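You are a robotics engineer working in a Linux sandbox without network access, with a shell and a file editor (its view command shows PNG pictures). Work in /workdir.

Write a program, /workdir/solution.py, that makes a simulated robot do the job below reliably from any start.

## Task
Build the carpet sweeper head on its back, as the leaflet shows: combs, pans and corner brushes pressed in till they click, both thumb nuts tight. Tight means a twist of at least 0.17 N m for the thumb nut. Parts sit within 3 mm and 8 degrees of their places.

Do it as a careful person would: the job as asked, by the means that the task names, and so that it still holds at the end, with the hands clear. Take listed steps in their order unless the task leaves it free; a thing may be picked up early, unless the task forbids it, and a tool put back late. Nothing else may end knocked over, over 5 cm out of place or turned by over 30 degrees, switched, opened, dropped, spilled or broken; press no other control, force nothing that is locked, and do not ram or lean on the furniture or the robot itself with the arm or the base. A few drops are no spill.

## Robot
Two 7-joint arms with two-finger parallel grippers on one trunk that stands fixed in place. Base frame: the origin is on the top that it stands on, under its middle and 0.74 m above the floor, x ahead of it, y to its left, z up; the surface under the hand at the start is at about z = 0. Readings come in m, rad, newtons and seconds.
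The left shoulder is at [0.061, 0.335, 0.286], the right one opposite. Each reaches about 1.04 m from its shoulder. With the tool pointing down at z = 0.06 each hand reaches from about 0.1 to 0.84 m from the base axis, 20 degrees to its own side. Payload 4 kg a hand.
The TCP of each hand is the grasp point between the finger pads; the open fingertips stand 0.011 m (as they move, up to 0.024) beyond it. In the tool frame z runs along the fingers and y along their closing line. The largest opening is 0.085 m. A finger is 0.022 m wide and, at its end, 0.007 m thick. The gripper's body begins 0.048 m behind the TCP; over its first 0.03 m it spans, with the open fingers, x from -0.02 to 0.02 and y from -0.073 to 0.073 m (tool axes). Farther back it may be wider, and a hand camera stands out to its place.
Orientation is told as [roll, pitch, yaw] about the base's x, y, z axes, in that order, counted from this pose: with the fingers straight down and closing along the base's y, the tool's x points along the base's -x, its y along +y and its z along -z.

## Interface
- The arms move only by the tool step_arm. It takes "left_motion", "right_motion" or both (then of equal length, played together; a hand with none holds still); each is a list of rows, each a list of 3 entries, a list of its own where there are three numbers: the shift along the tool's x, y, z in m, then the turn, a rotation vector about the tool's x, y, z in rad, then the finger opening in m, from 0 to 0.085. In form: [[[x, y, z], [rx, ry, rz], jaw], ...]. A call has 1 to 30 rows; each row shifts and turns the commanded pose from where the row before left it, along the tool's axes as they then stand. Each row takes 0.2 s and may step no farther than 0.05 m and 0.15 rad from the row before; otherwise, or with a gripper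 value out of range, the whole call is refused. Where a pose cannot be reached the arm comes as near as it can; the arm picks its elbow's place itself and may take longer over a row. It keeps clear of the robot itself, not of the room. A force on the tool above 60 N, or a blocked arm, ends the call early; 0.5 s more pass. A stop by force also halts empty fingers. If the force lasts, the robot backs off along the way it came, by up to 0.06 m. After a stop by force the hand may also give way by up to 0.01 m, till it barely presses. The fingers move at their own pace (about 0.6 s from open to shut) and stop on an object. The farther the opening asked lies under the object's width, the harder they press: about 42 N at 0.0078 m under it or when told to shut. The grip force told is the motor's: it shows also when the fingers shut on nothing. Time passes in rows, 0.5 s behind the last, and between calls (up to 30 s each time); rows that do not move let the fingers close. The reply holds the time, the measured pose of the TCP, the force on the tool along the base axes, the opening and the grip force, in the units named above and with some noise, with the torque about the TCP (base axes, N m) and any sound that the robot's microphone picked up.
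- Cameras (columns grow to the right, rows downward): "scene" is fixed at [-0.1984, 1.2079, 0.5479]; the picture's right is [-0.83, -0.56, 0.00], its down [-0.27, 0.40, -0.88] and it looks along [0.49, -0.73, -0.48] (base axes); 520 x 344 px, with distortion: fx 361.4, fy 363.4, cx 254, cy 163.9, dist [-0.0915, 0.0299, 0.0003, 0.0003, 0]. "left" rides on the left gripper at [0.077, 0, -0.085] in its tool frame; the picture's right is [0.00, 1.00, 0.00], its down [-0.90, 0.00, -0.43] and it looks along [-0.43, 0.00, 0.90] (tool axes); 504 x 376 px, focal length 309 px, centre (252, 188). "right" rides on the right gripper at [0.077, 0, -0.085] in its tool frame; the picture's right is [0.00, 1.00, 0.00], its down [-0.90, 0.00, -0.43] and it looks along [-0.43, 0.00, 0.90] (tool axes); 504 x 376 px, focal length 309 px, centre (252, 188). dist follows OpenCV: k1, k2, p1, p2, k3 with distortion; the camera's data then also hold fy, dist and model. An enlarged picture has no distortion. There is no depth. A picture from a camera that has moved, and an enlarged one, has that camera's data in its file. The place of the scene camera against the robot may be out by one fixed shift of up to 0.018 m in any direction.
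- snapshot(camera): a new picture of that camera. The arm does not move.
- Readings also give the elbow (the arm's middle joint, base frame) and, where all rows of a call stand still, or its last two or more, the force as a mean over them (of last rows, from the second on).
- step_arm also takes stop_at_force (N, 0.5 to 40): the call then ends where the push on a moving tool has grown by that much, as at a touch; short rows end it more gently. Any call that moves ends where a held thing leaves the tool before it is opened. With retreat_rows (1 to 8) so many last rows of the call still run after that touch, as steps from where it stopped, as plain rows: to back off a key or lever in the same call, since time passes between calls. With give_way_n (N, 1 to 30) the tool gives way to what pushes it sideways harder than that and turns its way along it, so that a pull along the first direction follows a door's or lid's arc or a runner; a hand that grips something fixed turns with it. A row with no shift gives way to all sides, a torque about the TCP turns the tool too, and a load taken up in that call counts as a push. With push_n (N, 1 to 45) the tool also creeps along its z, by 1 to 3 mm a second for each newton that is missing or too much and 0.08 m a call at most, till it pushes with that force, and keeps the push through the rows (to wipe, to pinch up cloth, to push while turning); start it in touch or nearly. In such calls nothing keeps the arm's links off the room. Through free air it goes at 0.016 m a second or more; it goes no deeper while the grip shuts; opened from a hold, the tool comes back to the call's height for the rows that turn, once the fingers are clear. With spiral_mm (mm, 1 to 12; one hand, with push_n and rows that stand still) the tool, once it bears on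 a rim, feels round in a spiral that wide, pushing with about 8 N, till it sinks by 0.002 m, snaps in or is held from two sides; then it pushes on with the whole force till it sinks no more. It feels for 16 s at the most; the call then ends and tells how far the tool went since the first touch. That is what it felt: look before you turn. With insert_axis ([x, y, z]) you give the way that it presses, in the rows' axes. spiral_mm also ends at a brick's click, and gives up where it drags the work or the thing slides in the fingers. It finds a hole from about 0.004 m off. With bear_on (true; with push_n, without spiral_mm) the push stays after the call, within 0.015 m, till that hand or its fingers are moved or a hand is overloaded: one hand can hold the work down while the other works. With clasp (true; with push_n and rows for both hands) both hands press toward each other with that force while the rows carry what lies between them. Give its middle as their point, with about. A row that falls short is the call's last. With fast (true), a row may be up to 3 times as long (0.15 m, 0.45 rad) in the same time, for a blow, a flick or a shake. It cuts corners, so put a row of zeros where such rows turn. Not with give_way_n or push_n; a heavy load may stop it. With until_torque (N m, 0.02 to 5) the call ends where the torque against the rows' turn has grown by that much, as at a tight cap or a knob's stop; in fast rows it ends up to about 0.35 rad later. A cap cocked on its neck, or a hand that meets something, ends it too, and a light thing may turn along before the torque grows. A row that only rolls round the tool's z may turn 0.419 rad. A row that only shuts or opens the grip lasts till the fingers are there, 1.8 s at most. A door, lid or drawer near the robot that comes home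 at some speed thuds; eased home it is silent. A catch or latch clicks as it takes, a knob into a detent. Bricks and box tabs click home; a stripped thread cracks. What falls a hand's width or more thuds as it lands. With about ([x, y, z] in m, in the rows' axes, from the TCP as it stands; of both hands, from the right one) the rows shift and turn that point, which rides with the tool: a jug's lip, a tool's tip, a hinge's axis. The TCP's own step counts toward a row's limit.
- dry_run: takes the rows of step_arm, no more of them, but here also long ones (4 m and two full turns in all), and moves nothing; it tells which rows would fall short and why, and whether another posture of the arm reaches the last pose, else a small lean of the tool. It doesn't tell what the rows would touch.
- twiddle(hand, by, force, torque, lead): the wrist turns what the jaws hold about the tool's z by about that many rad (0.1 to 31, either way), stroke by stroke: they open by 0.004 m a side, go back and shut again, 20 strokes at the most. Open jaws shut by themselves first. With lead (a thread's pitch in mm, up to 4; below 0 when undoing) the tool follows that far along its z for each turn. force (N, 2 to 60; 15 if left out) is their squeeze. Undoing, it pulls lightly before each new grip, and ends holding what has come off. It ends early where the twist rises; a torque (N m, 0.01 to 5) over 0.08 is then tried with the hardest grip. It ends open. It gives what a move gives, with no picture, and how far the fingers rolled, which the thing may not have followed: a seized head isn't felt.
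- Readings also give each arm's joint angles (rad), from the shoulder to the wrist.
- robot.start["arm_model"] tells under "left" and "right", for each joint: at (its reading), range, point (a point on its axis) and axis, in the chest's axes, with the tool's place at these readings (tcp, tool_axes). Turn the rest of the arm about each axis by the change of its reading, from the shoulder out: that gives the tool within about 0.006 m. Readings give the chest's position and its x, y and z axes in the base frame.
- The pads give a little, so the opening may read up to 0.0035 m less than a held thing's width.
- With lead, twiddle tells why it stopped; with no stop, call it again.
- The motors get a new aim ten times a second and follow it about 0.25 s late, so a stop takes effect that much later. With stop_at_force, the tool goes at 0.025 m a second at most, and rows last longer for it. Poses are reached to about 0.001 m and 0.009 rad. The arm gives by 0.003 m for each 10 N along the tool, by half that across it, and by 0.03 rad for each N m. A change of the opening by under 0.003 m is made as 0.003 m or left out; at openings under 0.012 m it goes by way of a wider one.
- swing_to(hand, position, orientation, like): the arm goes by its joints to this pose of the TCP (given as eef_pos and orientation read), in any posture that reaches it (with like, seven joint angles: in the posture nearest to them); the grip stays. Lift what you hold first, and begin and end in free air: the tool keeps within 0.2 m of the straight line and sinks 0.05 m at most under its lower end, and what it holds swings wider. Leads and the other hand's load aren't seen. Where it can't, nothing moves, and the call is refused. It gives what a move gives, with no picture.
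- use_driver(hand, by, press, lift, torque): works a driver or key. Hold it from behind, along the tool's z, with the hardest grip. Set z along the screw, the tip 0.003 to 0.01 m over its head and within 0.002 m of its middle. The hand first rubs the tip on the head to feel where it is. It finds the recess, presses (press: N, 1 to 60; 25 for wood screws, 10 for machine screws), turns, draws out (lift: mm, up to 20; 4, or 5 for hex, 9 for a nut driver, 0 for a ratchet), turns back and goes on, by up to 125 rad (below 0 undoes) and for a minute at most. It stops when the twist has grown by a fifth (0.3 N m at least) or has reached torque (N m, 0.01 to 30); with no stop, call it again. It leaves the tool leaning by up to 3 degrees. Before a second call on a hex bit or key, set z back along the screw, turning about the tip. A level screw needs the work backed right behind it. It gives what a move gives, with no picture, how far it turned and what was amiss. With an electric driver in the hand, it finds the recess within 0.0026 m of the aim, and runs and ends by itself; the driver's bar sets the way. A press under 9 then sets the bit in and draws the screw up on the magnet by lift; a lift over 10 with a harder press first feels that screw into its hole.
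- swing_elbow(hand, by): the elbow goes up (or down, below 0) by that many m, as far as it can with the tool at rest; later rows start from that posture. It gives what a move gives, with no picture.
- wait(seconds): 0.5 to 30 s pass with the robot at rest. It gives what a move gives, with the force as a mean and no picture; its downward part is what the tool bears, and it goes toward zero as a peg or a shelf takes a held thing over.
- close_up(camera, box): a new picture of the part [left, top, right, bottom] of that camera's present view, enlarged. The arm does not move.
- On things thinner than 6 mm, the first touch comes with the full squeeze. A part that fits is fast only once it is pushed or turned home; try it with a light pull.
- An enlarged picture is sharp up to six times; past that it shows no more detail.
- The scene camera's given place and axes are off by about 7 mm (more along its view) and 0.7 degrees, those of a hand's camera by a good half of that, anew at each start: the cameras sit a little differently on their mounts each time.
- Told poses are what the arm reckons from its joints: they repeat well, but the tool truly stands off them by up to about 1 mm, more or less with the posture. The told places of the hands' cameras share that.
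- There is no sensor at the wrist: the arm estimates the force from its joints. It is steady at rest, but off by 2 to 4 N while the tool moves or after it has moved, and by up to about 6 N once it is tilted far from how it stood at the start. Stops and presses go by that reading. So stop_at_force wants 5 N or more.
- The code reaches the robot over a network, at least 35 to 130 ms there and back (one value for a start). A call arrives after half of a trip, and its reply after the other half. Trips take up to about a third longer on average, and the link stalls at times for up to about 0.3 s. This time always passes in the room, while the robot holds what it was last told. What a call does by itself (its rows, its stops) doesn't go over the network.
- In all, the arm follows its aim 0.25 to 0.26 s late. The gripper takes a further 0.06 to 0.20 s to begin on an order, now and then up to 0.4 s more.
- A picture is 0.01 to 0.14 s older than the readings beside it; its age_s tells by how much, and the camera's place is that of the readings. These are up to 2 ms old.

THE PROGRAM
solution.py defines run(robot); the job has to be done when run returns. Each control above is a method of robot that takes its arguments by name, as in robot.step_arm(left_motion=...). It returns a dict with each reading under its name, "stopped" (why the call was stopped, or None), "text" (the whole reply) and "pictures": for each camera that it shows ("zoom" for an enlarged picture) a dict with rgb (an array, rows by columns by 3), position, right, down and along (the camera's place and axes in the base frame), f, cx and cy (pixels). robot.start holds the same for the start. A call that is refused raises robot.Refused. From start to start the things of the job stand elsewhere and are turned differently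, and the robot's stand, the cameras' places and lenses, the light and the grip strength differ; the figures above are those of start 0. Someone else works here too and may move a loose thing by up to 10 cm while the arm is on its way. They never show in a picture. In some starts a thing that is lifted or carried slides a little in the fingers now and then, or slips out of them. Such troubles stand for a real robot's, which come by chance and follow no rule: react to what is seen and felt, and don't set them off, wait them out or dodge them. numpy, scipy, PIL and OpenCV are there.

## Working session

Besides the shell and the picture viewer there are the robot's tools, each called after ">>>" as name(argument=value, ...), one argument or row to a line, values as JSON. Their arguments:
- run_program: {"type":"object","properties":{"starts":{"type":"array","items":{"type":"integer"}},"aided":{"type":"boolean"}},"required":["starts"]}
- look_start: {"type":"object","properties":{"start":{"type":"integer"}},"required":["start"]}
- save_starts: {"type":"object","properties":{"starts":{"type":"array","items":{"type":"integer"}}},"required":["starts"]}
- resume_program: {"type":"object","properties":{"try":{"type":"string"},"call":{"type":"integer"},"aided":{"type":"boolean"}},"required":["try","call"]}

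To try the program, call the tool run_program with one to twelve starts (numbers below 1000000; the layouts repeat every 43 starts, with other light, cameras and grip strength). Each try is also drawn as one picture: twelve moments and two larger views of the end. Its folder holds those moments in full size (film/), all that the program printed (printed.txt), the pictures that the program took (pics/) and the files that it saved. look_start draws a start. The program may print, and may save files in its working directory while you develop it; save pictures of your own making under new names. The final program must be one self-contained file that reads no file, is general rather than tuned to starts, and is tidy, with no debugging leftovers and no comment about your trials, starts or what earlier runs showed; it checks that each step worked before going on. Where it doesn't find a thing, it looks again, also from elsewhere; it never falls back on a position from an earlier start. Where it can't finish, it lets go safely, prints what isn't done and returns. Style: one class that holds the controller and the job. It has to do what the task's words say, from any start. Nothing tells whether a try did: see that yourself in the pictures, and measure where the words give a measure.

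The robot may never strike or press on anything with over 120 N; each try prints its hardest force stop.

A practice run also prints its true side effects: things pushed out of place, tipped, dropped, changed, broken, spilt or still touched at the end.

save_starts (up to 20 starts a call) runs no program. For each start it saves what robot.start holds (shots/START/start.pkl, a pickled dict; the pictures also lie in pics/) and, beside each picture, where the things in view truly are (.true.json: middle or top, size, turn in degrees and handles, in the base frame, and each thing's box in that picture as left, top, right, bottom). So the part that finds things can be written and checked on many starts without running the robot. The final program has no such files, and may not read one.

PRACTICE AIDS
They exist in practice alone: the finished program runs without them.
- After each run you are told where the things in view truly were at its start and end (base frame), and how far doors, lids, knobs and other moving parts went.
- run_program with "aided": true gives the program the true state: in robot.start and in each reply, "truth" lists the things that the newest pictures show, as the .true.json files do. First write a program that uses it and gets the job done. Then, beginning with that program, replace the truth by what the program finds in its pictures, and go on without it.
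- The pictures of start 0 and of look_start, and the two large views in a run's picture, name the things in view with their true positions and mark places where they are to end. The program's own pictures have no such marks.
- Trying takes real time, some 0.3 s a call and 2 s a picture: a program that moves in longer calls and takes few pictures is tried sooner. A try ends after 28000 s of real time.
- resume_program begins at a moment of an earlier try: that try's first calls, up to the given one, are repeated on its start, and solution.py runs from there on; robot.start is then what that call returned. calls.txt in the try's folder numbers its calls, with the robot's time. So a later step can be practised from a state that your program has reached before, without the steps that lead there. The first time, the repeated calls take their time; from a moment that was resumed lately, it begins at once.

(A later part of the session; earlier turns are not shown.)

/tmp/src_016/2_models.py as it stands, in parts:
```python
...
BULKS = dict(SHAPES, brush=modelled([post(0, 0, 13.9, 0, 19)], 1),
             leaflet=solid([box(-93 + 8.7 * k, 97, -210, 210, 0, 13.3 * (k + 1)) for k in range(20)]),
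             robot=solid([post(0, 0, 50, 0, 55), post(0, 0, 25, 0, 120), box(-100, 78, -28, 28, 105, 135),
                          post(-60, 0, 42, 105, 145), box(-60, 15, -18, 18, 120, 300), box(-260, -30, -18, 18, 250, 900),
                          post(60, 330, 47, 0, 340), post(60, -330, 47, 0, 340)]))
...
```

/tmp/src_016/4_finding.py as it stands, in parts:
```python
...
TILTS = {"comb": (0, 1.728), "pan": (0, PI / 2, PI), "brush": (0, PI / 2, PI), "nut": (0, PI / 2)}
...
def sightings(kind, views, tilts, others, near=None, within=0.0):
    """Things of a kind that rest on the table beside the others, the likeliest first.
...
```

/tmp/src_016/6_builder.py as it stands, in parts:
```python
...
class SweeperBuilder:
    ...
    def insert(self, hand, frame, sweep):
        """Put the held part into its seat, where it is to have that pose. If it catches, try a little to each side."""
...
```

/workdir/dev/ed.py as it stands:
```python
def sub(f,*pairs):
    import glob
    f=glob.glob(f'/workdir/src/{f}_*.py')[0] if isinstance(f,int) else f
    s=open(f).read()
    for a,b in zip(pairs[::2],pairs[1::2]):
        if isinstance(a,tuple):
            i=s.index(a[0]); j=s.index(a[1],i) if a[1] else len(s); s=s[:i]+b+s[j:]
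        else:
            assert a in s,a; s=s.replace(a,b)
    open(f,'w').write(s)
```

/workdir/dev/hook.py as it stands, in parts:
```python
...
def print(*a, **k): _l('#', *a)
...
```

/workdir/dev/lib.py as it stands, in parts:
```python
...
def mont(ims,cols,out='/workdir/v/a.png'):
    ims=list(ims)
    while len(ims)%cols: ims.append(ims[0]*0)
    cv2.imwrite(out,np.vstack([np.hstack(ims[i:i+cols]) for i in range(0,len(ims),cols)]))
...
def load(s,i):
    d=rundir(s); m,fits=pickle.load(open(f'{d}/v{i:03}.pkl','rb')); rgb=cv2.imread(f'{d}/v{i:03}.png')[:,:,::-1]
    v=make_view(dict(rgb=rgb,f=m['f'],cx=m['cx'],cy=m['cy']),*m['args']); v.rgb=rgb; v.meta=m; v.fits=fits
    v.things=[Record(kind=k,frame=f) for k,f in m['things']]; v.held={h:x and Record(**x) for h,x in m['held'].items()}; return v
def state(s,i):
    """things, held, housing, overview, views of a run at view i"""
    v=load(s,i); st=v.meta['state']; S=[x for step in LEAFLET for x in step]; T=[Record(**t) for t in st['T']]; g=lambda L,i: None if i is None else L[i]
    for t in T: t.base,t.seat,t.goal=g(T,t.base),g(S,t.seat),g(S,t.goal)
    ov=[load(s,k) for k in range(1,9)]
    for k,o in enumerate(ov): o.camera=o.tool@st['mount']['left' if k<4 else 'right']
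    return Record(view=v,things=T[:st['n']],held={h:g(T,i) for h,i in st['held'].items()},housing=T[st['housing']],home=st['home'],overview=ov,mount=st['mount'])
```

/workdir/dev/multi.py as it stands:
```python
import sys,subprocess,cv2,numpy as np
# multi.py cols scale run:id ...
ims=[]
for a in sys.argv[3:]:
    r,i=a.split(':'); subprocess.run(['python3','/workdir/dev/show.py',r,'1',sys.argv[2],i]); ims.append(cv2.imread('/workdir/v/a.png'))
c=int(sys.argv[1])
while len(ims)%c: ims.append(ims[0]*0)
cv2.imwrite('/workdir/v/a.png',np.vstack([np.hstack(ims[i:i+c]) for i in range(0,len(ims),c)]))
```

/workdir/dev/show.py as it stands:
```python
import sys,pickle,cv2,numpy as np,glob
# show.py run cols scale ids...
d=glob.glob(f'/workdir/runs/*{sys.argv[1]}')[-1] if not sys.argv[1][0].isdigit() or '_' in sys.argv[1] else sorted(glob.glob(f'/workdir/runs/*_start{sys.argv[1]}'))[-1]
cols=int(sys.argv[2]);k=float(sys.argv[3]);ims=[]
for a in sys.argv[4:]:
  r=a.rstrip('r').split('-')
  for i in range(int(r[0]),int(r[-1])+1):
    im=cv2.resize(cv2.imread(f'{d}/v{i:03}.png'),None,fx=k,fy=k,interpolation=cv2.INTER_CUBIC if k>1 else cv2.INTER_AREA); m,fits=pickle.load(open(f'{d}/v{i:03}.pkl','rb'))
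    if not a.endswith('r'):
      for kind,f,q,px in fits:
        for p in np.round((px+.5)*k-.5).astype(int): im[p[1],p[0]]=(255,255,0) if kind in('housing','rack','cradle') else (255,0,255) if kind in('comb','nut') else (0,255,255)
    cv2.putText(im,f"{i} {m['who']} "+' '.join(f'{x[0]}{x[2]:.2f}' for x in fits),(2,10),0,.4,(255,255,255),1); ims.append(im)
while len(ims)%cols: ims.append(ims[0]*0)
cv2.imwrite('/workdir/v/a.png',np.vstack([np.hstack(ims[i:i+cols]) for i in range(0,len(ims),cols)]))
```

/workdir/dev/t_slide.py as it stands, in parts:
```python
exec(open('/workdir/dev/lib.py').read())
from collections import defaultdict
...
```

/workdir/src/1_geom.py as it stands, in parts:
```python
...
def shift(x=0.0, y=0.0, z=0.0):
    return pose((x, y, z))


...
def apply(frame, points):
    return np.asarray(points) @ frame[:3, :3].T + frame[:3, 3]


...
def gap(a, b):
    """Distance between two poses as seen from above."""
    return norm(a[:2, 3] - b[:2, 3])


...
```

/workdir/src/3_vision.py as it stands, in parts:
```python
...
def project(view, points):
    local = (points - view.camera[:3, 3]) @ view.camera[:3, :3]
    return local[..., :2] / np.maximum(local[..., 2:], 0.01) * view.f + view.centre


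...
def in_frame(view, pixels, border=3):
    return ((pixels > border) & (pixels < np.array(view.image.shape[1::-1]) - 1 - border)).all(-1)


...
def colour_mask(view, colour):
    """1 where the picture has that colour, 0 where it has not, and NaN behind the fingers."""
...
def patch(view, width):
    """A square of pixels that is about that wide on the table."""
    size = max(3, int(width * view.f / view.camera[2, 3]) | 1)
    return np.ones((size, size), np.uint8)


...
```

```bash
cd /workdir; grep -h "^c[0-9]* dry" runs/016_*/log.txt | sed -E 's/^c[0-9]+ dry //; s/[0-9]+\.[0-9]+/N/g; s/rows? [0-9]+( to [0-9]+)?/row/g' | cut -c1-230 | sort | uniq -c | sort -rn | head -12; for s in 2 21 38 3 8 9 13; do echo "== $s"; grep -n "dry" runs/016_start$s/log.txt | awk '{print $1,$3}' | sed 's/^[0-9]*://' | awk '{c=substr($1,2); if(c!=l+1)printf "%s %s; ",$1,$2; l=c}'; echo; done
```

```text
      9 take/travel/in_reach left hand would fall short: row, 7, 8, 9, 10, 11, 12, 13, 14, 15, 16, 17, 18, 19, 20 (row: joint 6, 7 at its end (1 is at the shoulder); short by N m and N rad; another posture of the arm reaches the last pose
      9 take/travel/in_reach left hand would fall short: row, 6, 7, 8, 9, 10, 11, 12, 13, 14, 15 (row: joint 6, 7 at its end (1 is at the shoulder); short by N m and N rad; another posture of the arm reaches the last pose)
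      9 find_again/travel/in_reach right hand would fall short: row, 4, 5, 6, 7, 8, 9, 10, 11, 12, 13 (row: joint 1 at its end (1 is at the shoulder); short by N m and N rad; another posture of the arm reaches the last pose)
      6 take/travel/in_reach left hand would fall short: row, 8, 9, 10, 11, 12, 13, 14, 15 (row: joint 6, 7 at its end (1 is at the shoulder); short by N m and N rad; another posture of the arm reaches the last pose)
      6 take/travel/in_reach left hand would fall short: row, 7, 8, 9, 10, 11, 12, 13, 14, 15 (row: joint 6, 7 at its end (1 is at the shoulder); short by N m and N rad; another posture of the arm reaches the last pose)
      6 take/travel/in_reach left hand would fall short: row, 6, 7, 8, 9, 10, 11, 12, 13, 14, 15 (row: joint 6 at its end (1 is at the shoulder); short by N m and N rad; another posture of the arm reaches the last pose)
      6 insert/travel/in_reach right hand would fall short: row, 9, 10, 11, 12, 13 (row: joint 1 at its end (1 is at the shoulder); short by N m and N rad; another posture of the arm reaches the last pose)
      5 take/travel/in_reach left hand would fall short: row, 8, 9, 10, 11, 12, 13, 14, 15, 16 (row: joint 6, 7 at its end (1 is at the shoulder); short by N m and N rad; another posture of the arm reaches the last pose)
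      5 insert/travel/in_reach right hand would fall short: row, 8, 9, 10, 11, 12 (row: joint 1 at its end (1 is at the shoulder); short by N m and N rad; another posture of the arm reaches the last pose)
      5 insert/travel/in_reach right hand would fall short: row, 7, 8, 9, 10, 11 (row: joint 1 at its end (1 is at the shoulder); short by N m and N rad; another posture of the arm reaches the last pose)
      5 insert/travel/in_reach right hand would fall short: row, 6, 7, 8, 9, 10, 11 (row: joint 1 at its end (1 is at the shoulder); short by N m and N rad; another posture of the arm reaches the last pose)
      5 find_again/travel/in_reach right hand would fall short: row, 7, 8, 9, 10, 11, 12, 13 (row: joint 1 at its end (1 is at the shoulder); short by N m and N rad; another posture of the arm reaches the last pose)
== 2
c461 take/travel/in_reach; 
== 21
c67 insert/travel/in_reach; c353 take/in_reach; c355 take/travel/in_reach; c583 take/travel/in_reach; c614 take/travel/in_reach; c645 take/travel/in_reach; c676 take/travel/in_reach; c816 insert/travel/in_reach; 
== 38

== 3

== 8
c98 insert/travel/in_reach; 
== 9
c492 park/travel/in_reach; 
== 13
```

```bash
cd /workdir; for f in $(grep -l "slipped out" runs/01[56]_*/log.txt); do echo "== $f"; grep -B1 -A0 "slipped out" $f | cut -c1-260; grep DROP $f; done; echo; grep -h "lower" runs/016_*/log.txt | grep "^#" | grep -E "wheel|roller|guard" | awk '{k=$3" "$4; gsub(/[\[\]]/,""); a[k]=a[k]" "$NF} END{for(k in a)print k,a[k]}'
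```

```text
== runs/015_start35/log.txt
c447 t643 l insert/travel n30 [231.8 510.9 125.2] F [1.2, -0.9, 0.8] o0.0 g32 stopped in row 4 (left hand): the held thing left the tool; the commanded pose is now the measured one
# Trouble: the roller slipped out of the left hand.
== runs/015_start38/log.txt
c377 t608 l find_again/travel n14 [454.8 300.9 420.6] F [1.0, 2.3, 1.8] o0.0 g32 heard: thud | stopped in row 9 (left hand): the held thing left the tool; the commanded pose is now the measured one
# Trouble: the pan slipped out of the left hand.
== runs/015_start7/log.txt
c456 t666 l insert/travel n20 [390.4 125.3 107.4] F [-0.3, 1.1, 0.4] o0.0 g44 stopped in row 9 (left hand): the held thing left the tool; the commanded pose is now the measured one
# Trouble: the guard slipped out of the left hand.
== runs/016_start0/log.txt
c130 t207 l  n4 [368.8  62.4  69.5] F [1.6, -0.8, 0.0] o0.0 g34 stopped in row 4 (left hand): the held thing left the tool; the commanded pose is now the measured one
# Trouble: the comb slipped out of the left hand.
--
c301 t416 l insert/travel n24 [316.4 461.1 148.2] F [1.0, -1.5, 0.7] o0.0 g34 heard: thud | stopped in row 15 (left hand): the held thing left the tool; the commanded pose is now the measured one
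# Trouble: the wheel slipped out of the left hand.
# DROP comb from [367.  62.  30.] {'centre': [0.366, 0.061, 0.019], 'yaw': 27.0, 'tilt': 0, 'size': [0.17, 0.014, 0.038]} view 22
# DROP wheel from [309. 458. 113.] {'centre': [0.257, 0.43, 0.014], 'yaw': 115.0, 'tilt': 90, 'size': [0.027, 0.046, 0.046]} view 51
== runs/016_start11/log.txt
c48 t102 l hand_over/travel n29 [434.7 -42.1 122.5] F [1.3, -0.4, -1.6] o0.0 g44 stopped in row 4 (left hand): the held thing left the tool; the commanded pose is now the measured one
# Trouble: the comb slipped out of the left hand.
--
c832 t1489 r _find/find_again/travel n22 [630.8 -76.1 419.5] F [-1.2, 2.4, 1.5] o0.0 g44 heard: thud | stopped in row 22 (right hand): the held thing left the tool; the commanded pose is now the measured one
# Trouble: the brush slipped out of the right hand.
# DROP comb from [440.  40.  98.] {'centre': [0.431, 0.035, 0.005], 'yaw': -92.0, 'tilt': 99, 'size': [0.17, 0.014, 0.038]} view 12
== runs/016_start6/log.txt
c557 t1158 l insert/travel n30 [  98.2 -104.8  109.9] F [1.5, -2.1, 0.6] o0.0 g42 stopped in row 3 (left hand): the held thing left the tool; the commanded pose is now the measured one
# Trouble: the brush slipped out of the left hand.
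# DROP brush from [  99. -104.   82.] None view 102

wheel True  0.6 -0.4 0.9 0.6 0.5 0.8 0.9 1.4 0.4 0.9 0.4 1.1 -0. 1.2 1.5 0.5 0.6 1. 1. 0.7 0.9 1.5 0.7 1.3 0.8 0.8 0.6 0.5 1.2 0.1 0.4 0.1 0. 0.8 0.4 0.2 -0.4 0.5 1. 0.5 0. 0.6 0.7
guard False  16.6
roller False  6.9
wheel False  4.7
guard True  0.7 0.2 0.5 0.9 0.2 -0.1 0.6 0.7 0.4 0.1 0.5 1.1 -0. 0.3 1.7 0.7
roller True  0. 0.5 0.4 0.2 -0.3 0.3 -0.1 0.4 0.3 0.3 -0.4 0.5 0.1 3.4 -0.1 0.1 0. 0. -0.4 0.
```

```bash
cd /workdir; python3 dev/multi.py 3 1 016_start0:51r 016_start0:52r 016_start0:53r 016_start6:97r 016_start6:98r 016_start6:99r
```

```text
(no output)
```

View /workdir/v/a.png

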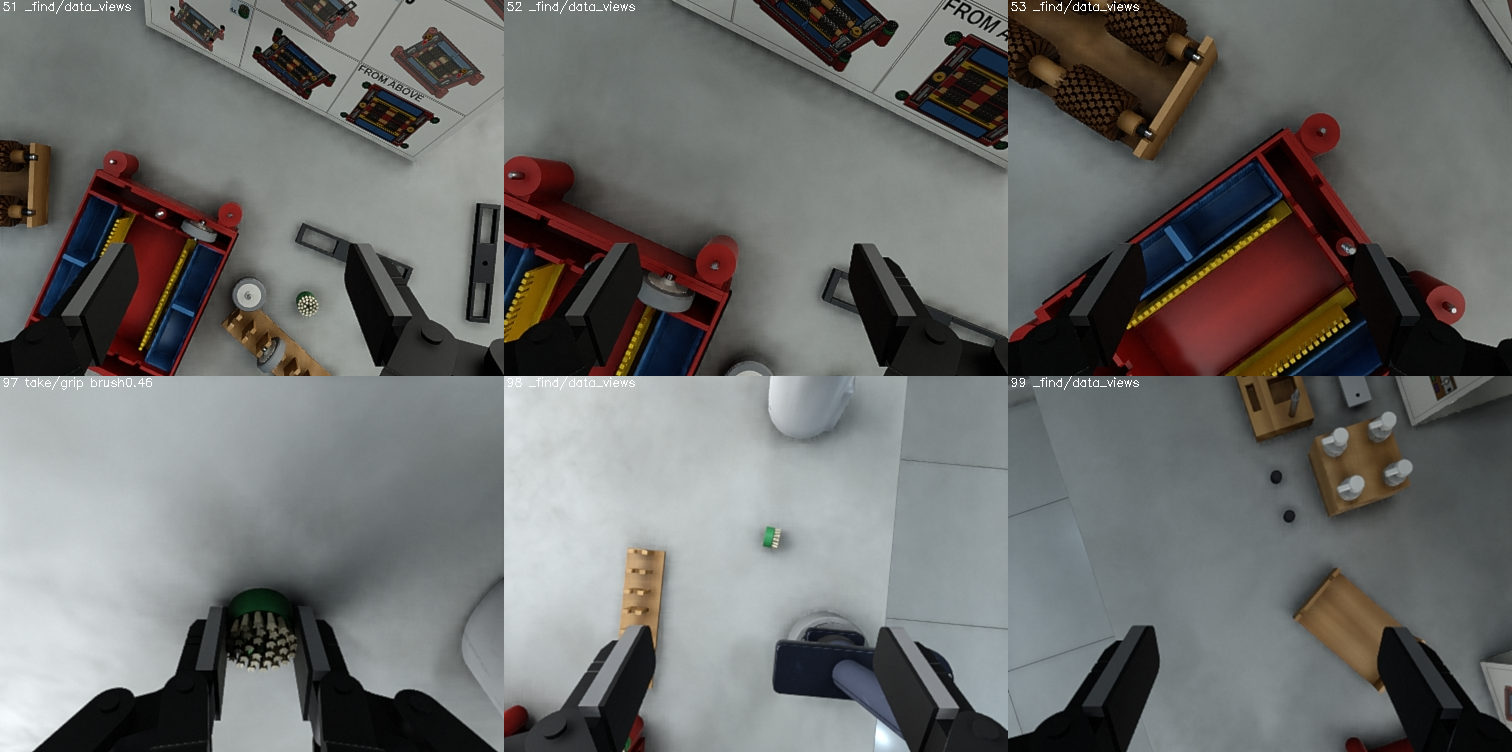

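```bash
cd /workdir; for s in 13 9 21 11; do echo == $s; grep -n -B7 "brush is not in its place" runs/016_start$s/log.txt | grep -E "view|fit" | head -5 | cut -c1-110; done; echo; python3 - <<'EOF'
import glob,pickle,numpy as np
from collections import defaultdict
R=defaultdict(list)
for f in sorted(glob.glob('/workdir/runs/016_*/v*.pkl')):
    m,fits=pickle.load(open(f,'rb'))
    if m['who'].endswith('confirm'):
        for k,F,q,_ in fits:
            if k!='housing': R[k].append(round(q,2))
for k,v in R.items(): print(k,np.sort(v)[:8],np.median(v))
EOF
```

```text
== 13
983-   fit brush q0.48 [1.3 0.6 0. ] [ 0. -0. -0.]
985-c641 view 112 take
986-   fit ? mask q0.32 [-0.1  1.8 -0.2] [ 0.  0. -0.]
987-   fit brush q0.21 [ 1.4 -0.3  0. ] [ 0.  0. -0.]
988-   fit ? mask q0.36 [ 0.   1.9 -0.3] [-0. -0.  0.]
== 9
957-c644 view 109 take
958-   fit ? mask q0.33 [-0.1 -1.2  0.3] [ 0.  0. -0.]
959-   fit brush q0.13 [-0.2  0.5  0. ] [-0. -0. -0.]
960-   fit ? mask q0.34 [-1.1  1.4  0.5] [-0. -0. -0.]
961-   fit brush q0.15 [ 0.8 -2.   0. ] [0. 0. 0.]
== 21
998-   fit brush q0.82 [-1.4  2.   0. ] [-0.  0.  0.]
1000-c717 view 97 take
1001-   fit ? mask q0.00 [-0.  0.  0.] [0. 0. 0.]
1002-   fit brush q0.00 [0.2 0.3 0. ] [-0.  0.  0.]
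1003-   fit ? mask q0.00 [-0.  0.  0.] [0. 0. 0.]
== 11

wheel [0.53 0.56 0.6  0.62 0.63 0.64 0.64 0.64] 0.7
roller [0.38 0.44 0.62 0.67 0.69 0.69 0.69 0.69] 0.705
guard [0.85 0.86 0.86 0.87 0.89 0.89 0.9  0.9 ] 0.9
```

```bash
cd /workdir; cat > /tmp/t.py <<'EOF'
exec(open('/workdir/dev/lib.py').read())
def tuft(v):
    im=v.image; light=im.max(2); k=cv2.getStructuringElement(cv2.MORPH_ELLIPSE,patch(v,.0045).shape)
    hi,lo=cv2.morphologyEx(light,cv2.MORPH_CLOSE,k),cv2.morphologyEx(light,cv2.MORPH_OPEN,k)
    return (hi-lo)/(hi+10)
rows=[[],[],[]]
for run,i,back in [('016_start13',112,0),('016_start9',109,0),('016_start21',97,0),('016_start6',95,0),('016_start6',96,0),('016_start1',110,0),('016_start0',51,1)]:
    v=load(run,i); f=[x for x in v.fits if x[0]=='brush']; c=project(v,f[-1][1][:3,3]+[0,0,.01]) if f else np.array([307,303]); h=50
    x0=int(np.clip(c[0]-h,0,504-2*h)); y0=int(np.clip(c[1]-h,0,376-2*h)); cut=lambda a:cv2.resize(np.ascontiguousarray(a[y0:y0+2*h,x0:x0+2*h]),None,fx=2,fy=2,interpolation=cv2.INTER_NEAREST)
    g=lambda m:np.repeat(np.clip(np.nan_to_num(m,nan=.3)*255,0,255).astype('u1')[...,None],3,2)
    rows[0].append(cut(v.rgb[:,:,::-1])); rows[1].append(cut(g(colour_mask(v,'tufted')))); rows[2].append(cut(g(tuft(v)*1.5)))
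mont(sum(rows,[]),7)
EOF
python3 /tmp/t.py
```

```text
(no output)
```

View /workdir/v/a.png

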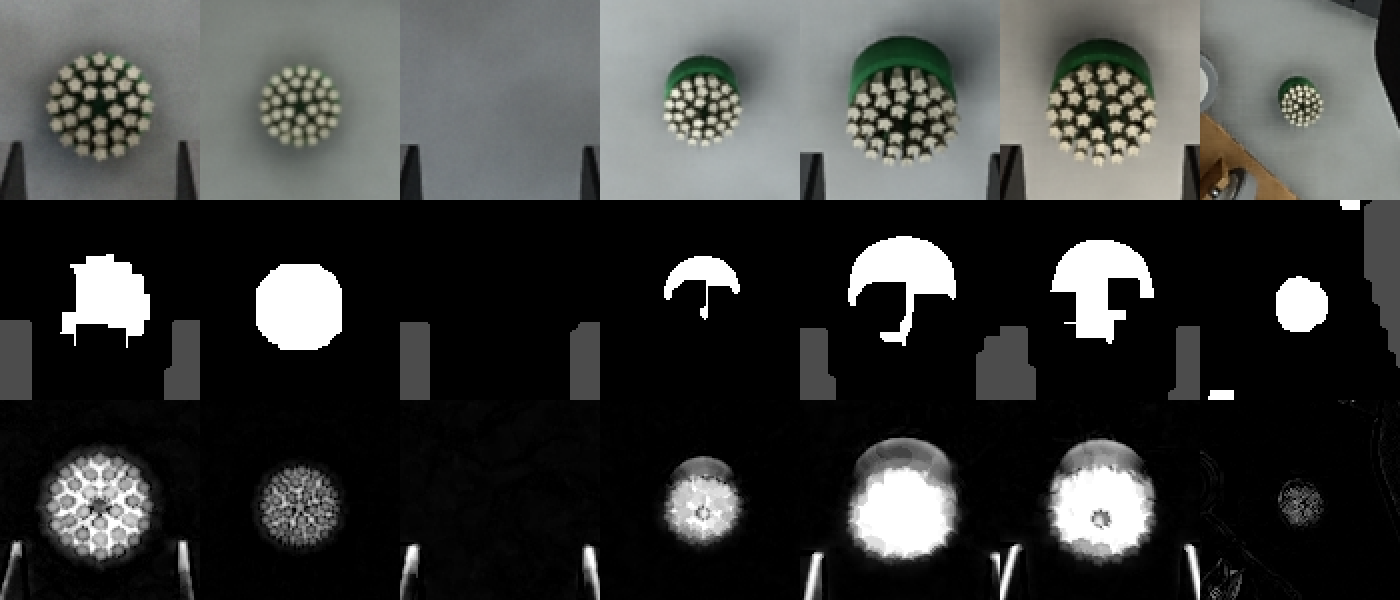

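```bash
cd /workdir; cat dev/t_find.py | head -40; cat > /tmp/e.py <<'EOF'
import sys; sys.path.insert(0,'/workdir/dev')
from ed import sub
sub(3, ("        speckle = np.sqrt(", "        green = "), '''        high, low = (cv2.morphologyEx(value, way, disc(view, 0.005, 5)) for way in (cv2.MORPH_CLOSE, cv2.MORPH_OPEN))
        speckle = (high - low > 0.2 * (high + 0.07)) & (strength < 0.45)
''',
'''            "brown": (hue > 8) & (hue < 42) & (strength > 0.25) & (value < 0.75),\n''', '',
'''cv2.morphologyEx(green | speckle, cv2.MORPH_CLOSE, patch(view, 0.008)),''', '''solidified(green | speckle, disc(view, 0.003), disc(view, 0.012)),''',
"def search(", '''def disc(view, width, least=3):
    return cv2.getStructuringElement(cv2.MORPH_ELLIPSE, (max(least, len(patch(view, width))),) * 2)


def solidified(mask, gaps, specks):
    """The mask with gaps of one size filled and specks of another taken away."""
    return cv2.morphologyEx(cv2.morphologyEx(np.uint8(mask), cv2.MORPH_CLOSE, gaps), cv2.MORPH_OPEN, specks)


def search(''')
EOF
python3 /tmp/e.py; sed -i "s/rows\[2\].append.*//; s/rows=\[\[\],\[\],\[\]\]/rows=[[],[]]/; s/('016_start21',97,0)/('016_start6',98,2)/; s/else np.array(\[307,303\])/else np.array([307,303] if back==1 else [268,162])/" /tmp/t.py; python3 /tmp/t.py
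```

```text
exec(open('/workdir/dev/lib.py').read())
NAME={'housing':'sweeper housing','comb':'brush comb','pan':'dust pan','guard':'wheel guard','nut':'thumb nut','brush':'corner brush','rack':'sweeper wheel','cradle':'brush roller'}
for s in sys.argv[1:]:
    views=[calview(s,h,i) for h in HANDS for i in range(4)]
    tr={(t['name'],tuple(t['centre'])):t for v in views for t in v.truth}
    for f in glob.glob(f'/workdir/shots/{s}/pics/*.true.json'):
        import json
        tr.update({(t['name'],tuple(t['centre'])):t for t in json.load(open(f))['things']})
    t0=time.time(); [colour_mask(v,'red') for v in views]; print('start',s,'masks',round(time.time()-t0,2))
    allf=[]; known=[Record(kind='robot',frame=np.eye(4))]
    for kind in ['housing','cradle','pan','comb','rack','guard','nut','brush']:
        t0=time.time(); F=sightings(kind,views,TILTS[kind] if kind=='comb' else (0,),known,None if kind=='housing' else H,dict(rack=.45,cradle=.5).get(kind,.75))
        if kind=='housing': H=F[0].frame; known.append(Record(kind='leaflet',frame=find_leaflet(views,H)[0]))
        known+=F[:dict(housing=1,rack=1,cradle=1,brush=4).get(kind,2)]
        T=np.array([t['centre'] for t in tr.values() if t['name']==NAME[kind]]).reshape(-1,3)
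        if kind in('rack','cradle'): T=T.mean(0)[None]
        out=[]
        for f in F:
            c=apply(f.frame,(BULKS[kind].low+BULKS[kind].high)/2); e=norm(T[:,:2]-c[:2],axis=1).min()*1e3 if len(T) else -1
            out.append(f"{f.quality:.2f}{'L' if f.frame[2,2]<.5 else ''}/{e:.0f}")
        print(f' {kind} n={len(T)} {time.time()-t0:.1f}s',' '.join(out)); allf+=F
    t0=time.time(); L,q=find_leaflet(views,H); print(' leaflet',L[:2,3]-H[:2,3],turn_of(L)[2].round(2),round(q,2),round(time.time()-t0,1))
    ims=[]
    for v in views:
        im=canvas(v)
        for f in allf: draw(im,v,SHAPES[f.kind],f.frame)
        P=project(v,apply(L,np.array([(-.097+.55*u,a,.835*u) for a,u in((-.21,0),(.21,0),(.21,.31),(-.21,.31))])))
        cv2.polylines(im,[np.clip(P,-3000,3000).astype(np.int32)],True,(0,255,0)); ims.append(im)
    mont(ims,4,f'/workdir/v/f{s}.png')
```

View /workdir/v/a.png

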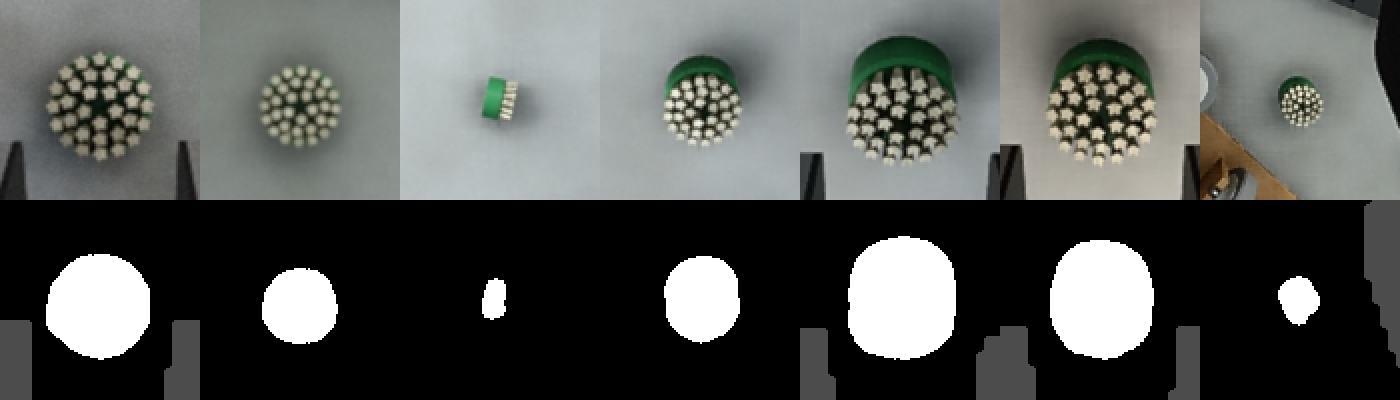

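```bash
cd /workdir; cat > dev/t_survey.py <<'EOF'
exec(open('/workdir/dev/lib.py').read())
NAME={'housing':'sweeper housing','comb':'brush comb','pan':'dust pan','guard':'wheel guard','nut':'thumb nut','brush':'corner brush'}
kind=sys.argv[1]
for d in sorted(sum([glob.glob(f'/workdir/runs/{r}_*') for r in sys.argv[2:]],[])):
    run=os.path.basename(d)
    try: S=state(run,9)
    except Exception as e: continue
    T=np.array(list({tuple(t['centre']) for v in S.overview for t in v.meta['truth'] or [] if t['name']==NAME[kind]})).reshape(-1,3)
    F=sightings(kind,S.overview,TILTS[kind] if kind=='comb' else [0],[t for t in S.things if t.kind!=kind],S.home,.75)
    print(run,len(T),' '.join(f"{f.quality:.2f}/{norm(T[:,:2]-apply(f.frame,(BULKS[kind].low+BULKS[kind].high)/2)[:2],axis=1).min()*1e3 if len(T) else -1:.0f}" for f in F[:7]),flush=True)
EOF
export OMP_NUM_THREADS=1; python3 dev/t_survey.py brush 016 > /tmp/a.txt & python3 dev/t_survey.py brush 015 > /tmp/b.txt; wait; cat /tmp/a.txt /tmp/b.txt
```

```text
016_start0 2 
016_start1 2 
016_start10 2 0.53/1 0.47/62 0.41/0
016_start11 2 
016_start13 2 
016_start2 1 
016_start21 1 
016_start3 1 0.36/286 0.34/3
016_start38 1 0.32/182
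016_start6 2 
016_start8 1 
016_start9 3 
015_start1 2 
015_start2 1 
015_start35 1 
015_start38 1 0.30/81
015_start5 2 
015_start7 1 0.63/2 0.56/398 0.47/305
```

```bash
cd /workdir; cat > /tmp/e.py <<'EOF'
import sys; sys.path.insert(0,'/workdir/dev')
from ed import sub
sub(3, ("        high, low = (cv2", "        green = "), '',
'''solidified(green | speckle, disc(view, 0.003), disc(view, 0.012)),''', '''solidified(green | speckled(view, value) & (strength < 0.45), disc(view, 0.003), disc(view, 0.012)),''',
"def solidified(", '''def speckled(view, value):
    """Where the picture is speckled as by tufts of bristles; from afar they show as corners only."""
    if view.camera[2, 3] > 0.31:
        return np.sqrt(np.abs(cv2.cornerMinEigenVal(value, 5))) > 0.028 * (cv2.blur(value, (5, 5)) + 0.05)
    high, low = (cv2.morphologyEx(value, way, disc(view, 0.005)) for way in (cv2.MORPH_CLOSE, cv2.MORPH_OPEN))
    return high - low > 0.2 * (high + 0.07)


def solidified(''',
("def patch(", "def speckled("), '''def patch(view, width, form=cv2.MORPH_RECT):
    """A square of pixels that is about that wide on the table."""
    return cv2.getStructuringElement(form, (max(3, int(width * view.f / view.camera[2, 3]) | 1),) * 2)


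def disc(view, width):
    return patch(view, width, cv2.MORPH_ELLIPSE)


''')
EOF
python3 /tmp/e.py; export OMP_NUM_THREADS=1; python3 dev/t_survey.py brush 016 > /tmp/a.txt & python3 dev/t_survey.py brush 015 > /tmp/b.txt; wait; cat /tmp/a.txt /tmp/b.txt; grep -n "tufted" src/3_vision.py
```

```text
016_start0 2 0.68/6 0.65/4 0.54/238 0.34/108
016_start1 2 0.65/175 0.60/4 0.59/3 0.55/277
016_start10 2 0.60/0 0.55/62 0.48/201 0.45/1
016_start11 2 0.65/2 0.62/189 0.58/2 0.52/137
016_start13 2 0.64/306 0.64/1 0.60/2
016_start2 1 0.77/154 0.59/488 0.43/70 0.34/255
016_start21 1 0.66/183 0.59/202 0.59/2 0.56/173
016_start3 1 0.71/286 0.63/335 0.59/3 0.53/277
016_start38 1 0.61/70 0.59/1 0.58/81 0.55/183
016_start6 2 0.63/3 0.57/2 0.55/342 0.52/167
016_start8 1 0.62/222 0.61/97 0.54/166
016_start9 3 0.78/4 0.76/130 0.72/3 0.70/2
015_start1 2 0.70/175 0.63/4 0.60/277 0.59/3
015_start2 1 0.68/487 0.63/150 0.33/70 0.32/254
015_start35 1 0.64/2 0.63/159 0.57/323 0.37/190
015_start38 1 0.66/1 0.61/71 0.58/80 0.45/181
015_start5 2 0.80/3 0.67/3 0.39/167
015_start7 1 0.66/398 0.58/2 0.58/305
68:            "tufted": solidified(green | speckled(view, value) & (strength < 0.45), disc(view, 0.003), disc(view, 0.012)),
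```

```bash
cd /workdir; cat > /tmp/e.py <<'EOF'
import sys; sys.path.insert(0,'/workdir/dev')
from ed import sub
sub(3, '''solidified(green | speckled(view, value) & (strength < 0.45), disc(view, 0.003), disc(view, 0.012)),''', '''cv2.morphologyEx(green | speckled(view, value, strength < 0.45), cv2.MORPH_CLOSE, disc(view, 0.008)),''',
("def speckled(", "def solidified("), '''def speckled(view, value, pale):
    """Where the picture is speckled as by tufts of bristles; from afar they show as corners only."""
    if view.camera[2, 3] > 0.31:
        speckle = np.sqrt(np.abs(cv2.cornerMinEigenVal(value, 5))) > 0.028 * (cv2.blur(value, (5, 5)) + 0.05)
        return cv2.morphologyEx(np.uint8(speckle & pale), cv2.MORPH_OPEN, patch(view, 0.014))
    high, low = (cv2.morphologyEx(value, way, disc(view, 0.005)) for way in (cv2.MORPH_CLOSE, cv2.MORPH_OPEN))
    return solidified((high - low > 0.2 * (high + 0.07)) & pale, disc(view, 0.003), disc(view, 0.01))


''')
EOF
python3 /tmp/e.py; export OMP_NUM_THREADS=1; python3 dev/t_survey.py brush 016 > /tmp/a.txt & python3 dev/t_survey.py brush 015 > /tmp/b.txt; wait; cat /tmp/a.txt /tmp/b.txt | awk '{s=$1; for(i=3;i<=NF;i++){split($i,a,"/"); s=s" "a[1]} print s}'
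```

```text
016_start0 0.67 0.60 0.49 0.33
016_start1 0.75 0.66 0.66 0.59
016_start10 0.63 0.62 0.46 0.41
016_start11 0.69 0.69 0.63 0.61
016_start13 0.80 0.69 0.51 0.42
016_start2 0.71 0.54 0.32
016_start21 0.72 0.66 0.58 0.55
016_start3 0.74 0.62 0.59 0.51
016_start38 0.81 0.76 0.75 0.68
016_start6 0.63 0.63 0.61 0.42
016_start8 0.66 0.61 0.52
016_start9 0.78 0.64 0.64 0.57
015_start1 0.78 0.65 0.61 0.55
015_start2 0.69 0.56 0.40
015_start35 0.69 0.63 0.56 0.43
015_start38 0.76 0.74 0.70 0.58
015_start5 0.77 0.73 0.38
015_start7 0.75 0.58 0.56
```

```bash
cd /workdir; cat > /tmp/t.py <<'EOF'
exec(open('/workdir/dev/lib.py').read())
rows=[]
for run in ('016_start2','015_start5','016_start0','016_start6'):
    S=state(run,9); n=len(glob.glob(f'/workdir/runs/{run}/v*.pkl'))
    P=[]
    for i in range(9,n+1):
        m,f=pickle.load(open(f'/workdir/runs/{run}/v{i:03}.pkl','rb'))
        if m['who']=='take/grip' and f and f[-1][0]=='brush': P.append(f[-1][1][:3,3])
    F=sightings('brush',S.overview,[0],[t for t in S.things if t.kind!='brush'],S.home,.75)
    print(run,[t.lost for t in S.things if t.kind=='brush'],np.round(P,3).tolist(),[(f.frame[:2,3].round(3).tolist(),round(f.quality,2)) for f in F])
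    for p in P+[f.frame[:3,3] for f in F if f.quality<.45]:
        if any(gap(f.frame,shift(*p))<.01 and f.quality>.45 for f in F): continue
        for v in S.overview:
            c=project(v,p+[0,0,.01])
            if in_frame(v,c,0):
                cut=lambda a:cv2.resize(cv2.getRectSubPix(np.ascontiguousarray(a),(50,50),tuple(map(float,c))),None,fx=2.4,fy=2.4,interpolation=cv2.INTER_NEAREST)
                g=lambda m:np.repeat(np.clip(np.nan_to_num(m,nan=.3)*255,0,255).astype('u1')[...,None],3,2)
                rows.append(np.vstack([cut(v.rgb[:,:,::-1]),cut(g(colour_mask(v,'tufted')))]))
mont(rows[:24],12)
EOF
python3 /tmp/t.py
```

```text
016_start2 [False, False, False, True] [[0.419, -0.218, 0.0], [0.552, -0.149, 0.0], [0.353, -0.189, 0.0], [0.042, 0.092, 0.001]] [([0.552, -0.149], np.float64(0.71)), ([0.043, 0.092], np.float64(0.54)), ([0.356, -0.19], np.float64(0.32))]
015_start5 [False, False, True, True] [[0.249, -0.216, 0.001], [0.188, -0.234, 0.001], [0.412, -0.231, 0.001], [0.412, -0.231, 0.001], [0.385, -0.146, 0.001]] [([0.251, -0.217], np.float64(0.77)), ([0.188, -0.237], np.float64(0.73)), ([0.415, -0.232], np.float64(0.38))]
016_start0 [False, False, False, False] [] [([0.283, 0.357], np.float64(0.67)), ([0.295, 0.248], np.float64(0.6)), ([0.113, 0.09], np.float64(0.49)), ([0.234, 0.157], np.float64(0.33))]
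016_start6 [False, False, False, False] [[0.567, -0.188, 0.0], [0.091, -0.106, 0.0], [0.521, -0.025, 0.0], [0.131, 0.231, 0.0]] [([0.092, -0.109], np.float64(0.63)), ([0.523, -0.027], np.float64(0.63)), ([0.131, 0.229], np.float64(0.61)), ([0.566, -0.186], np.float64(0.42))]
```

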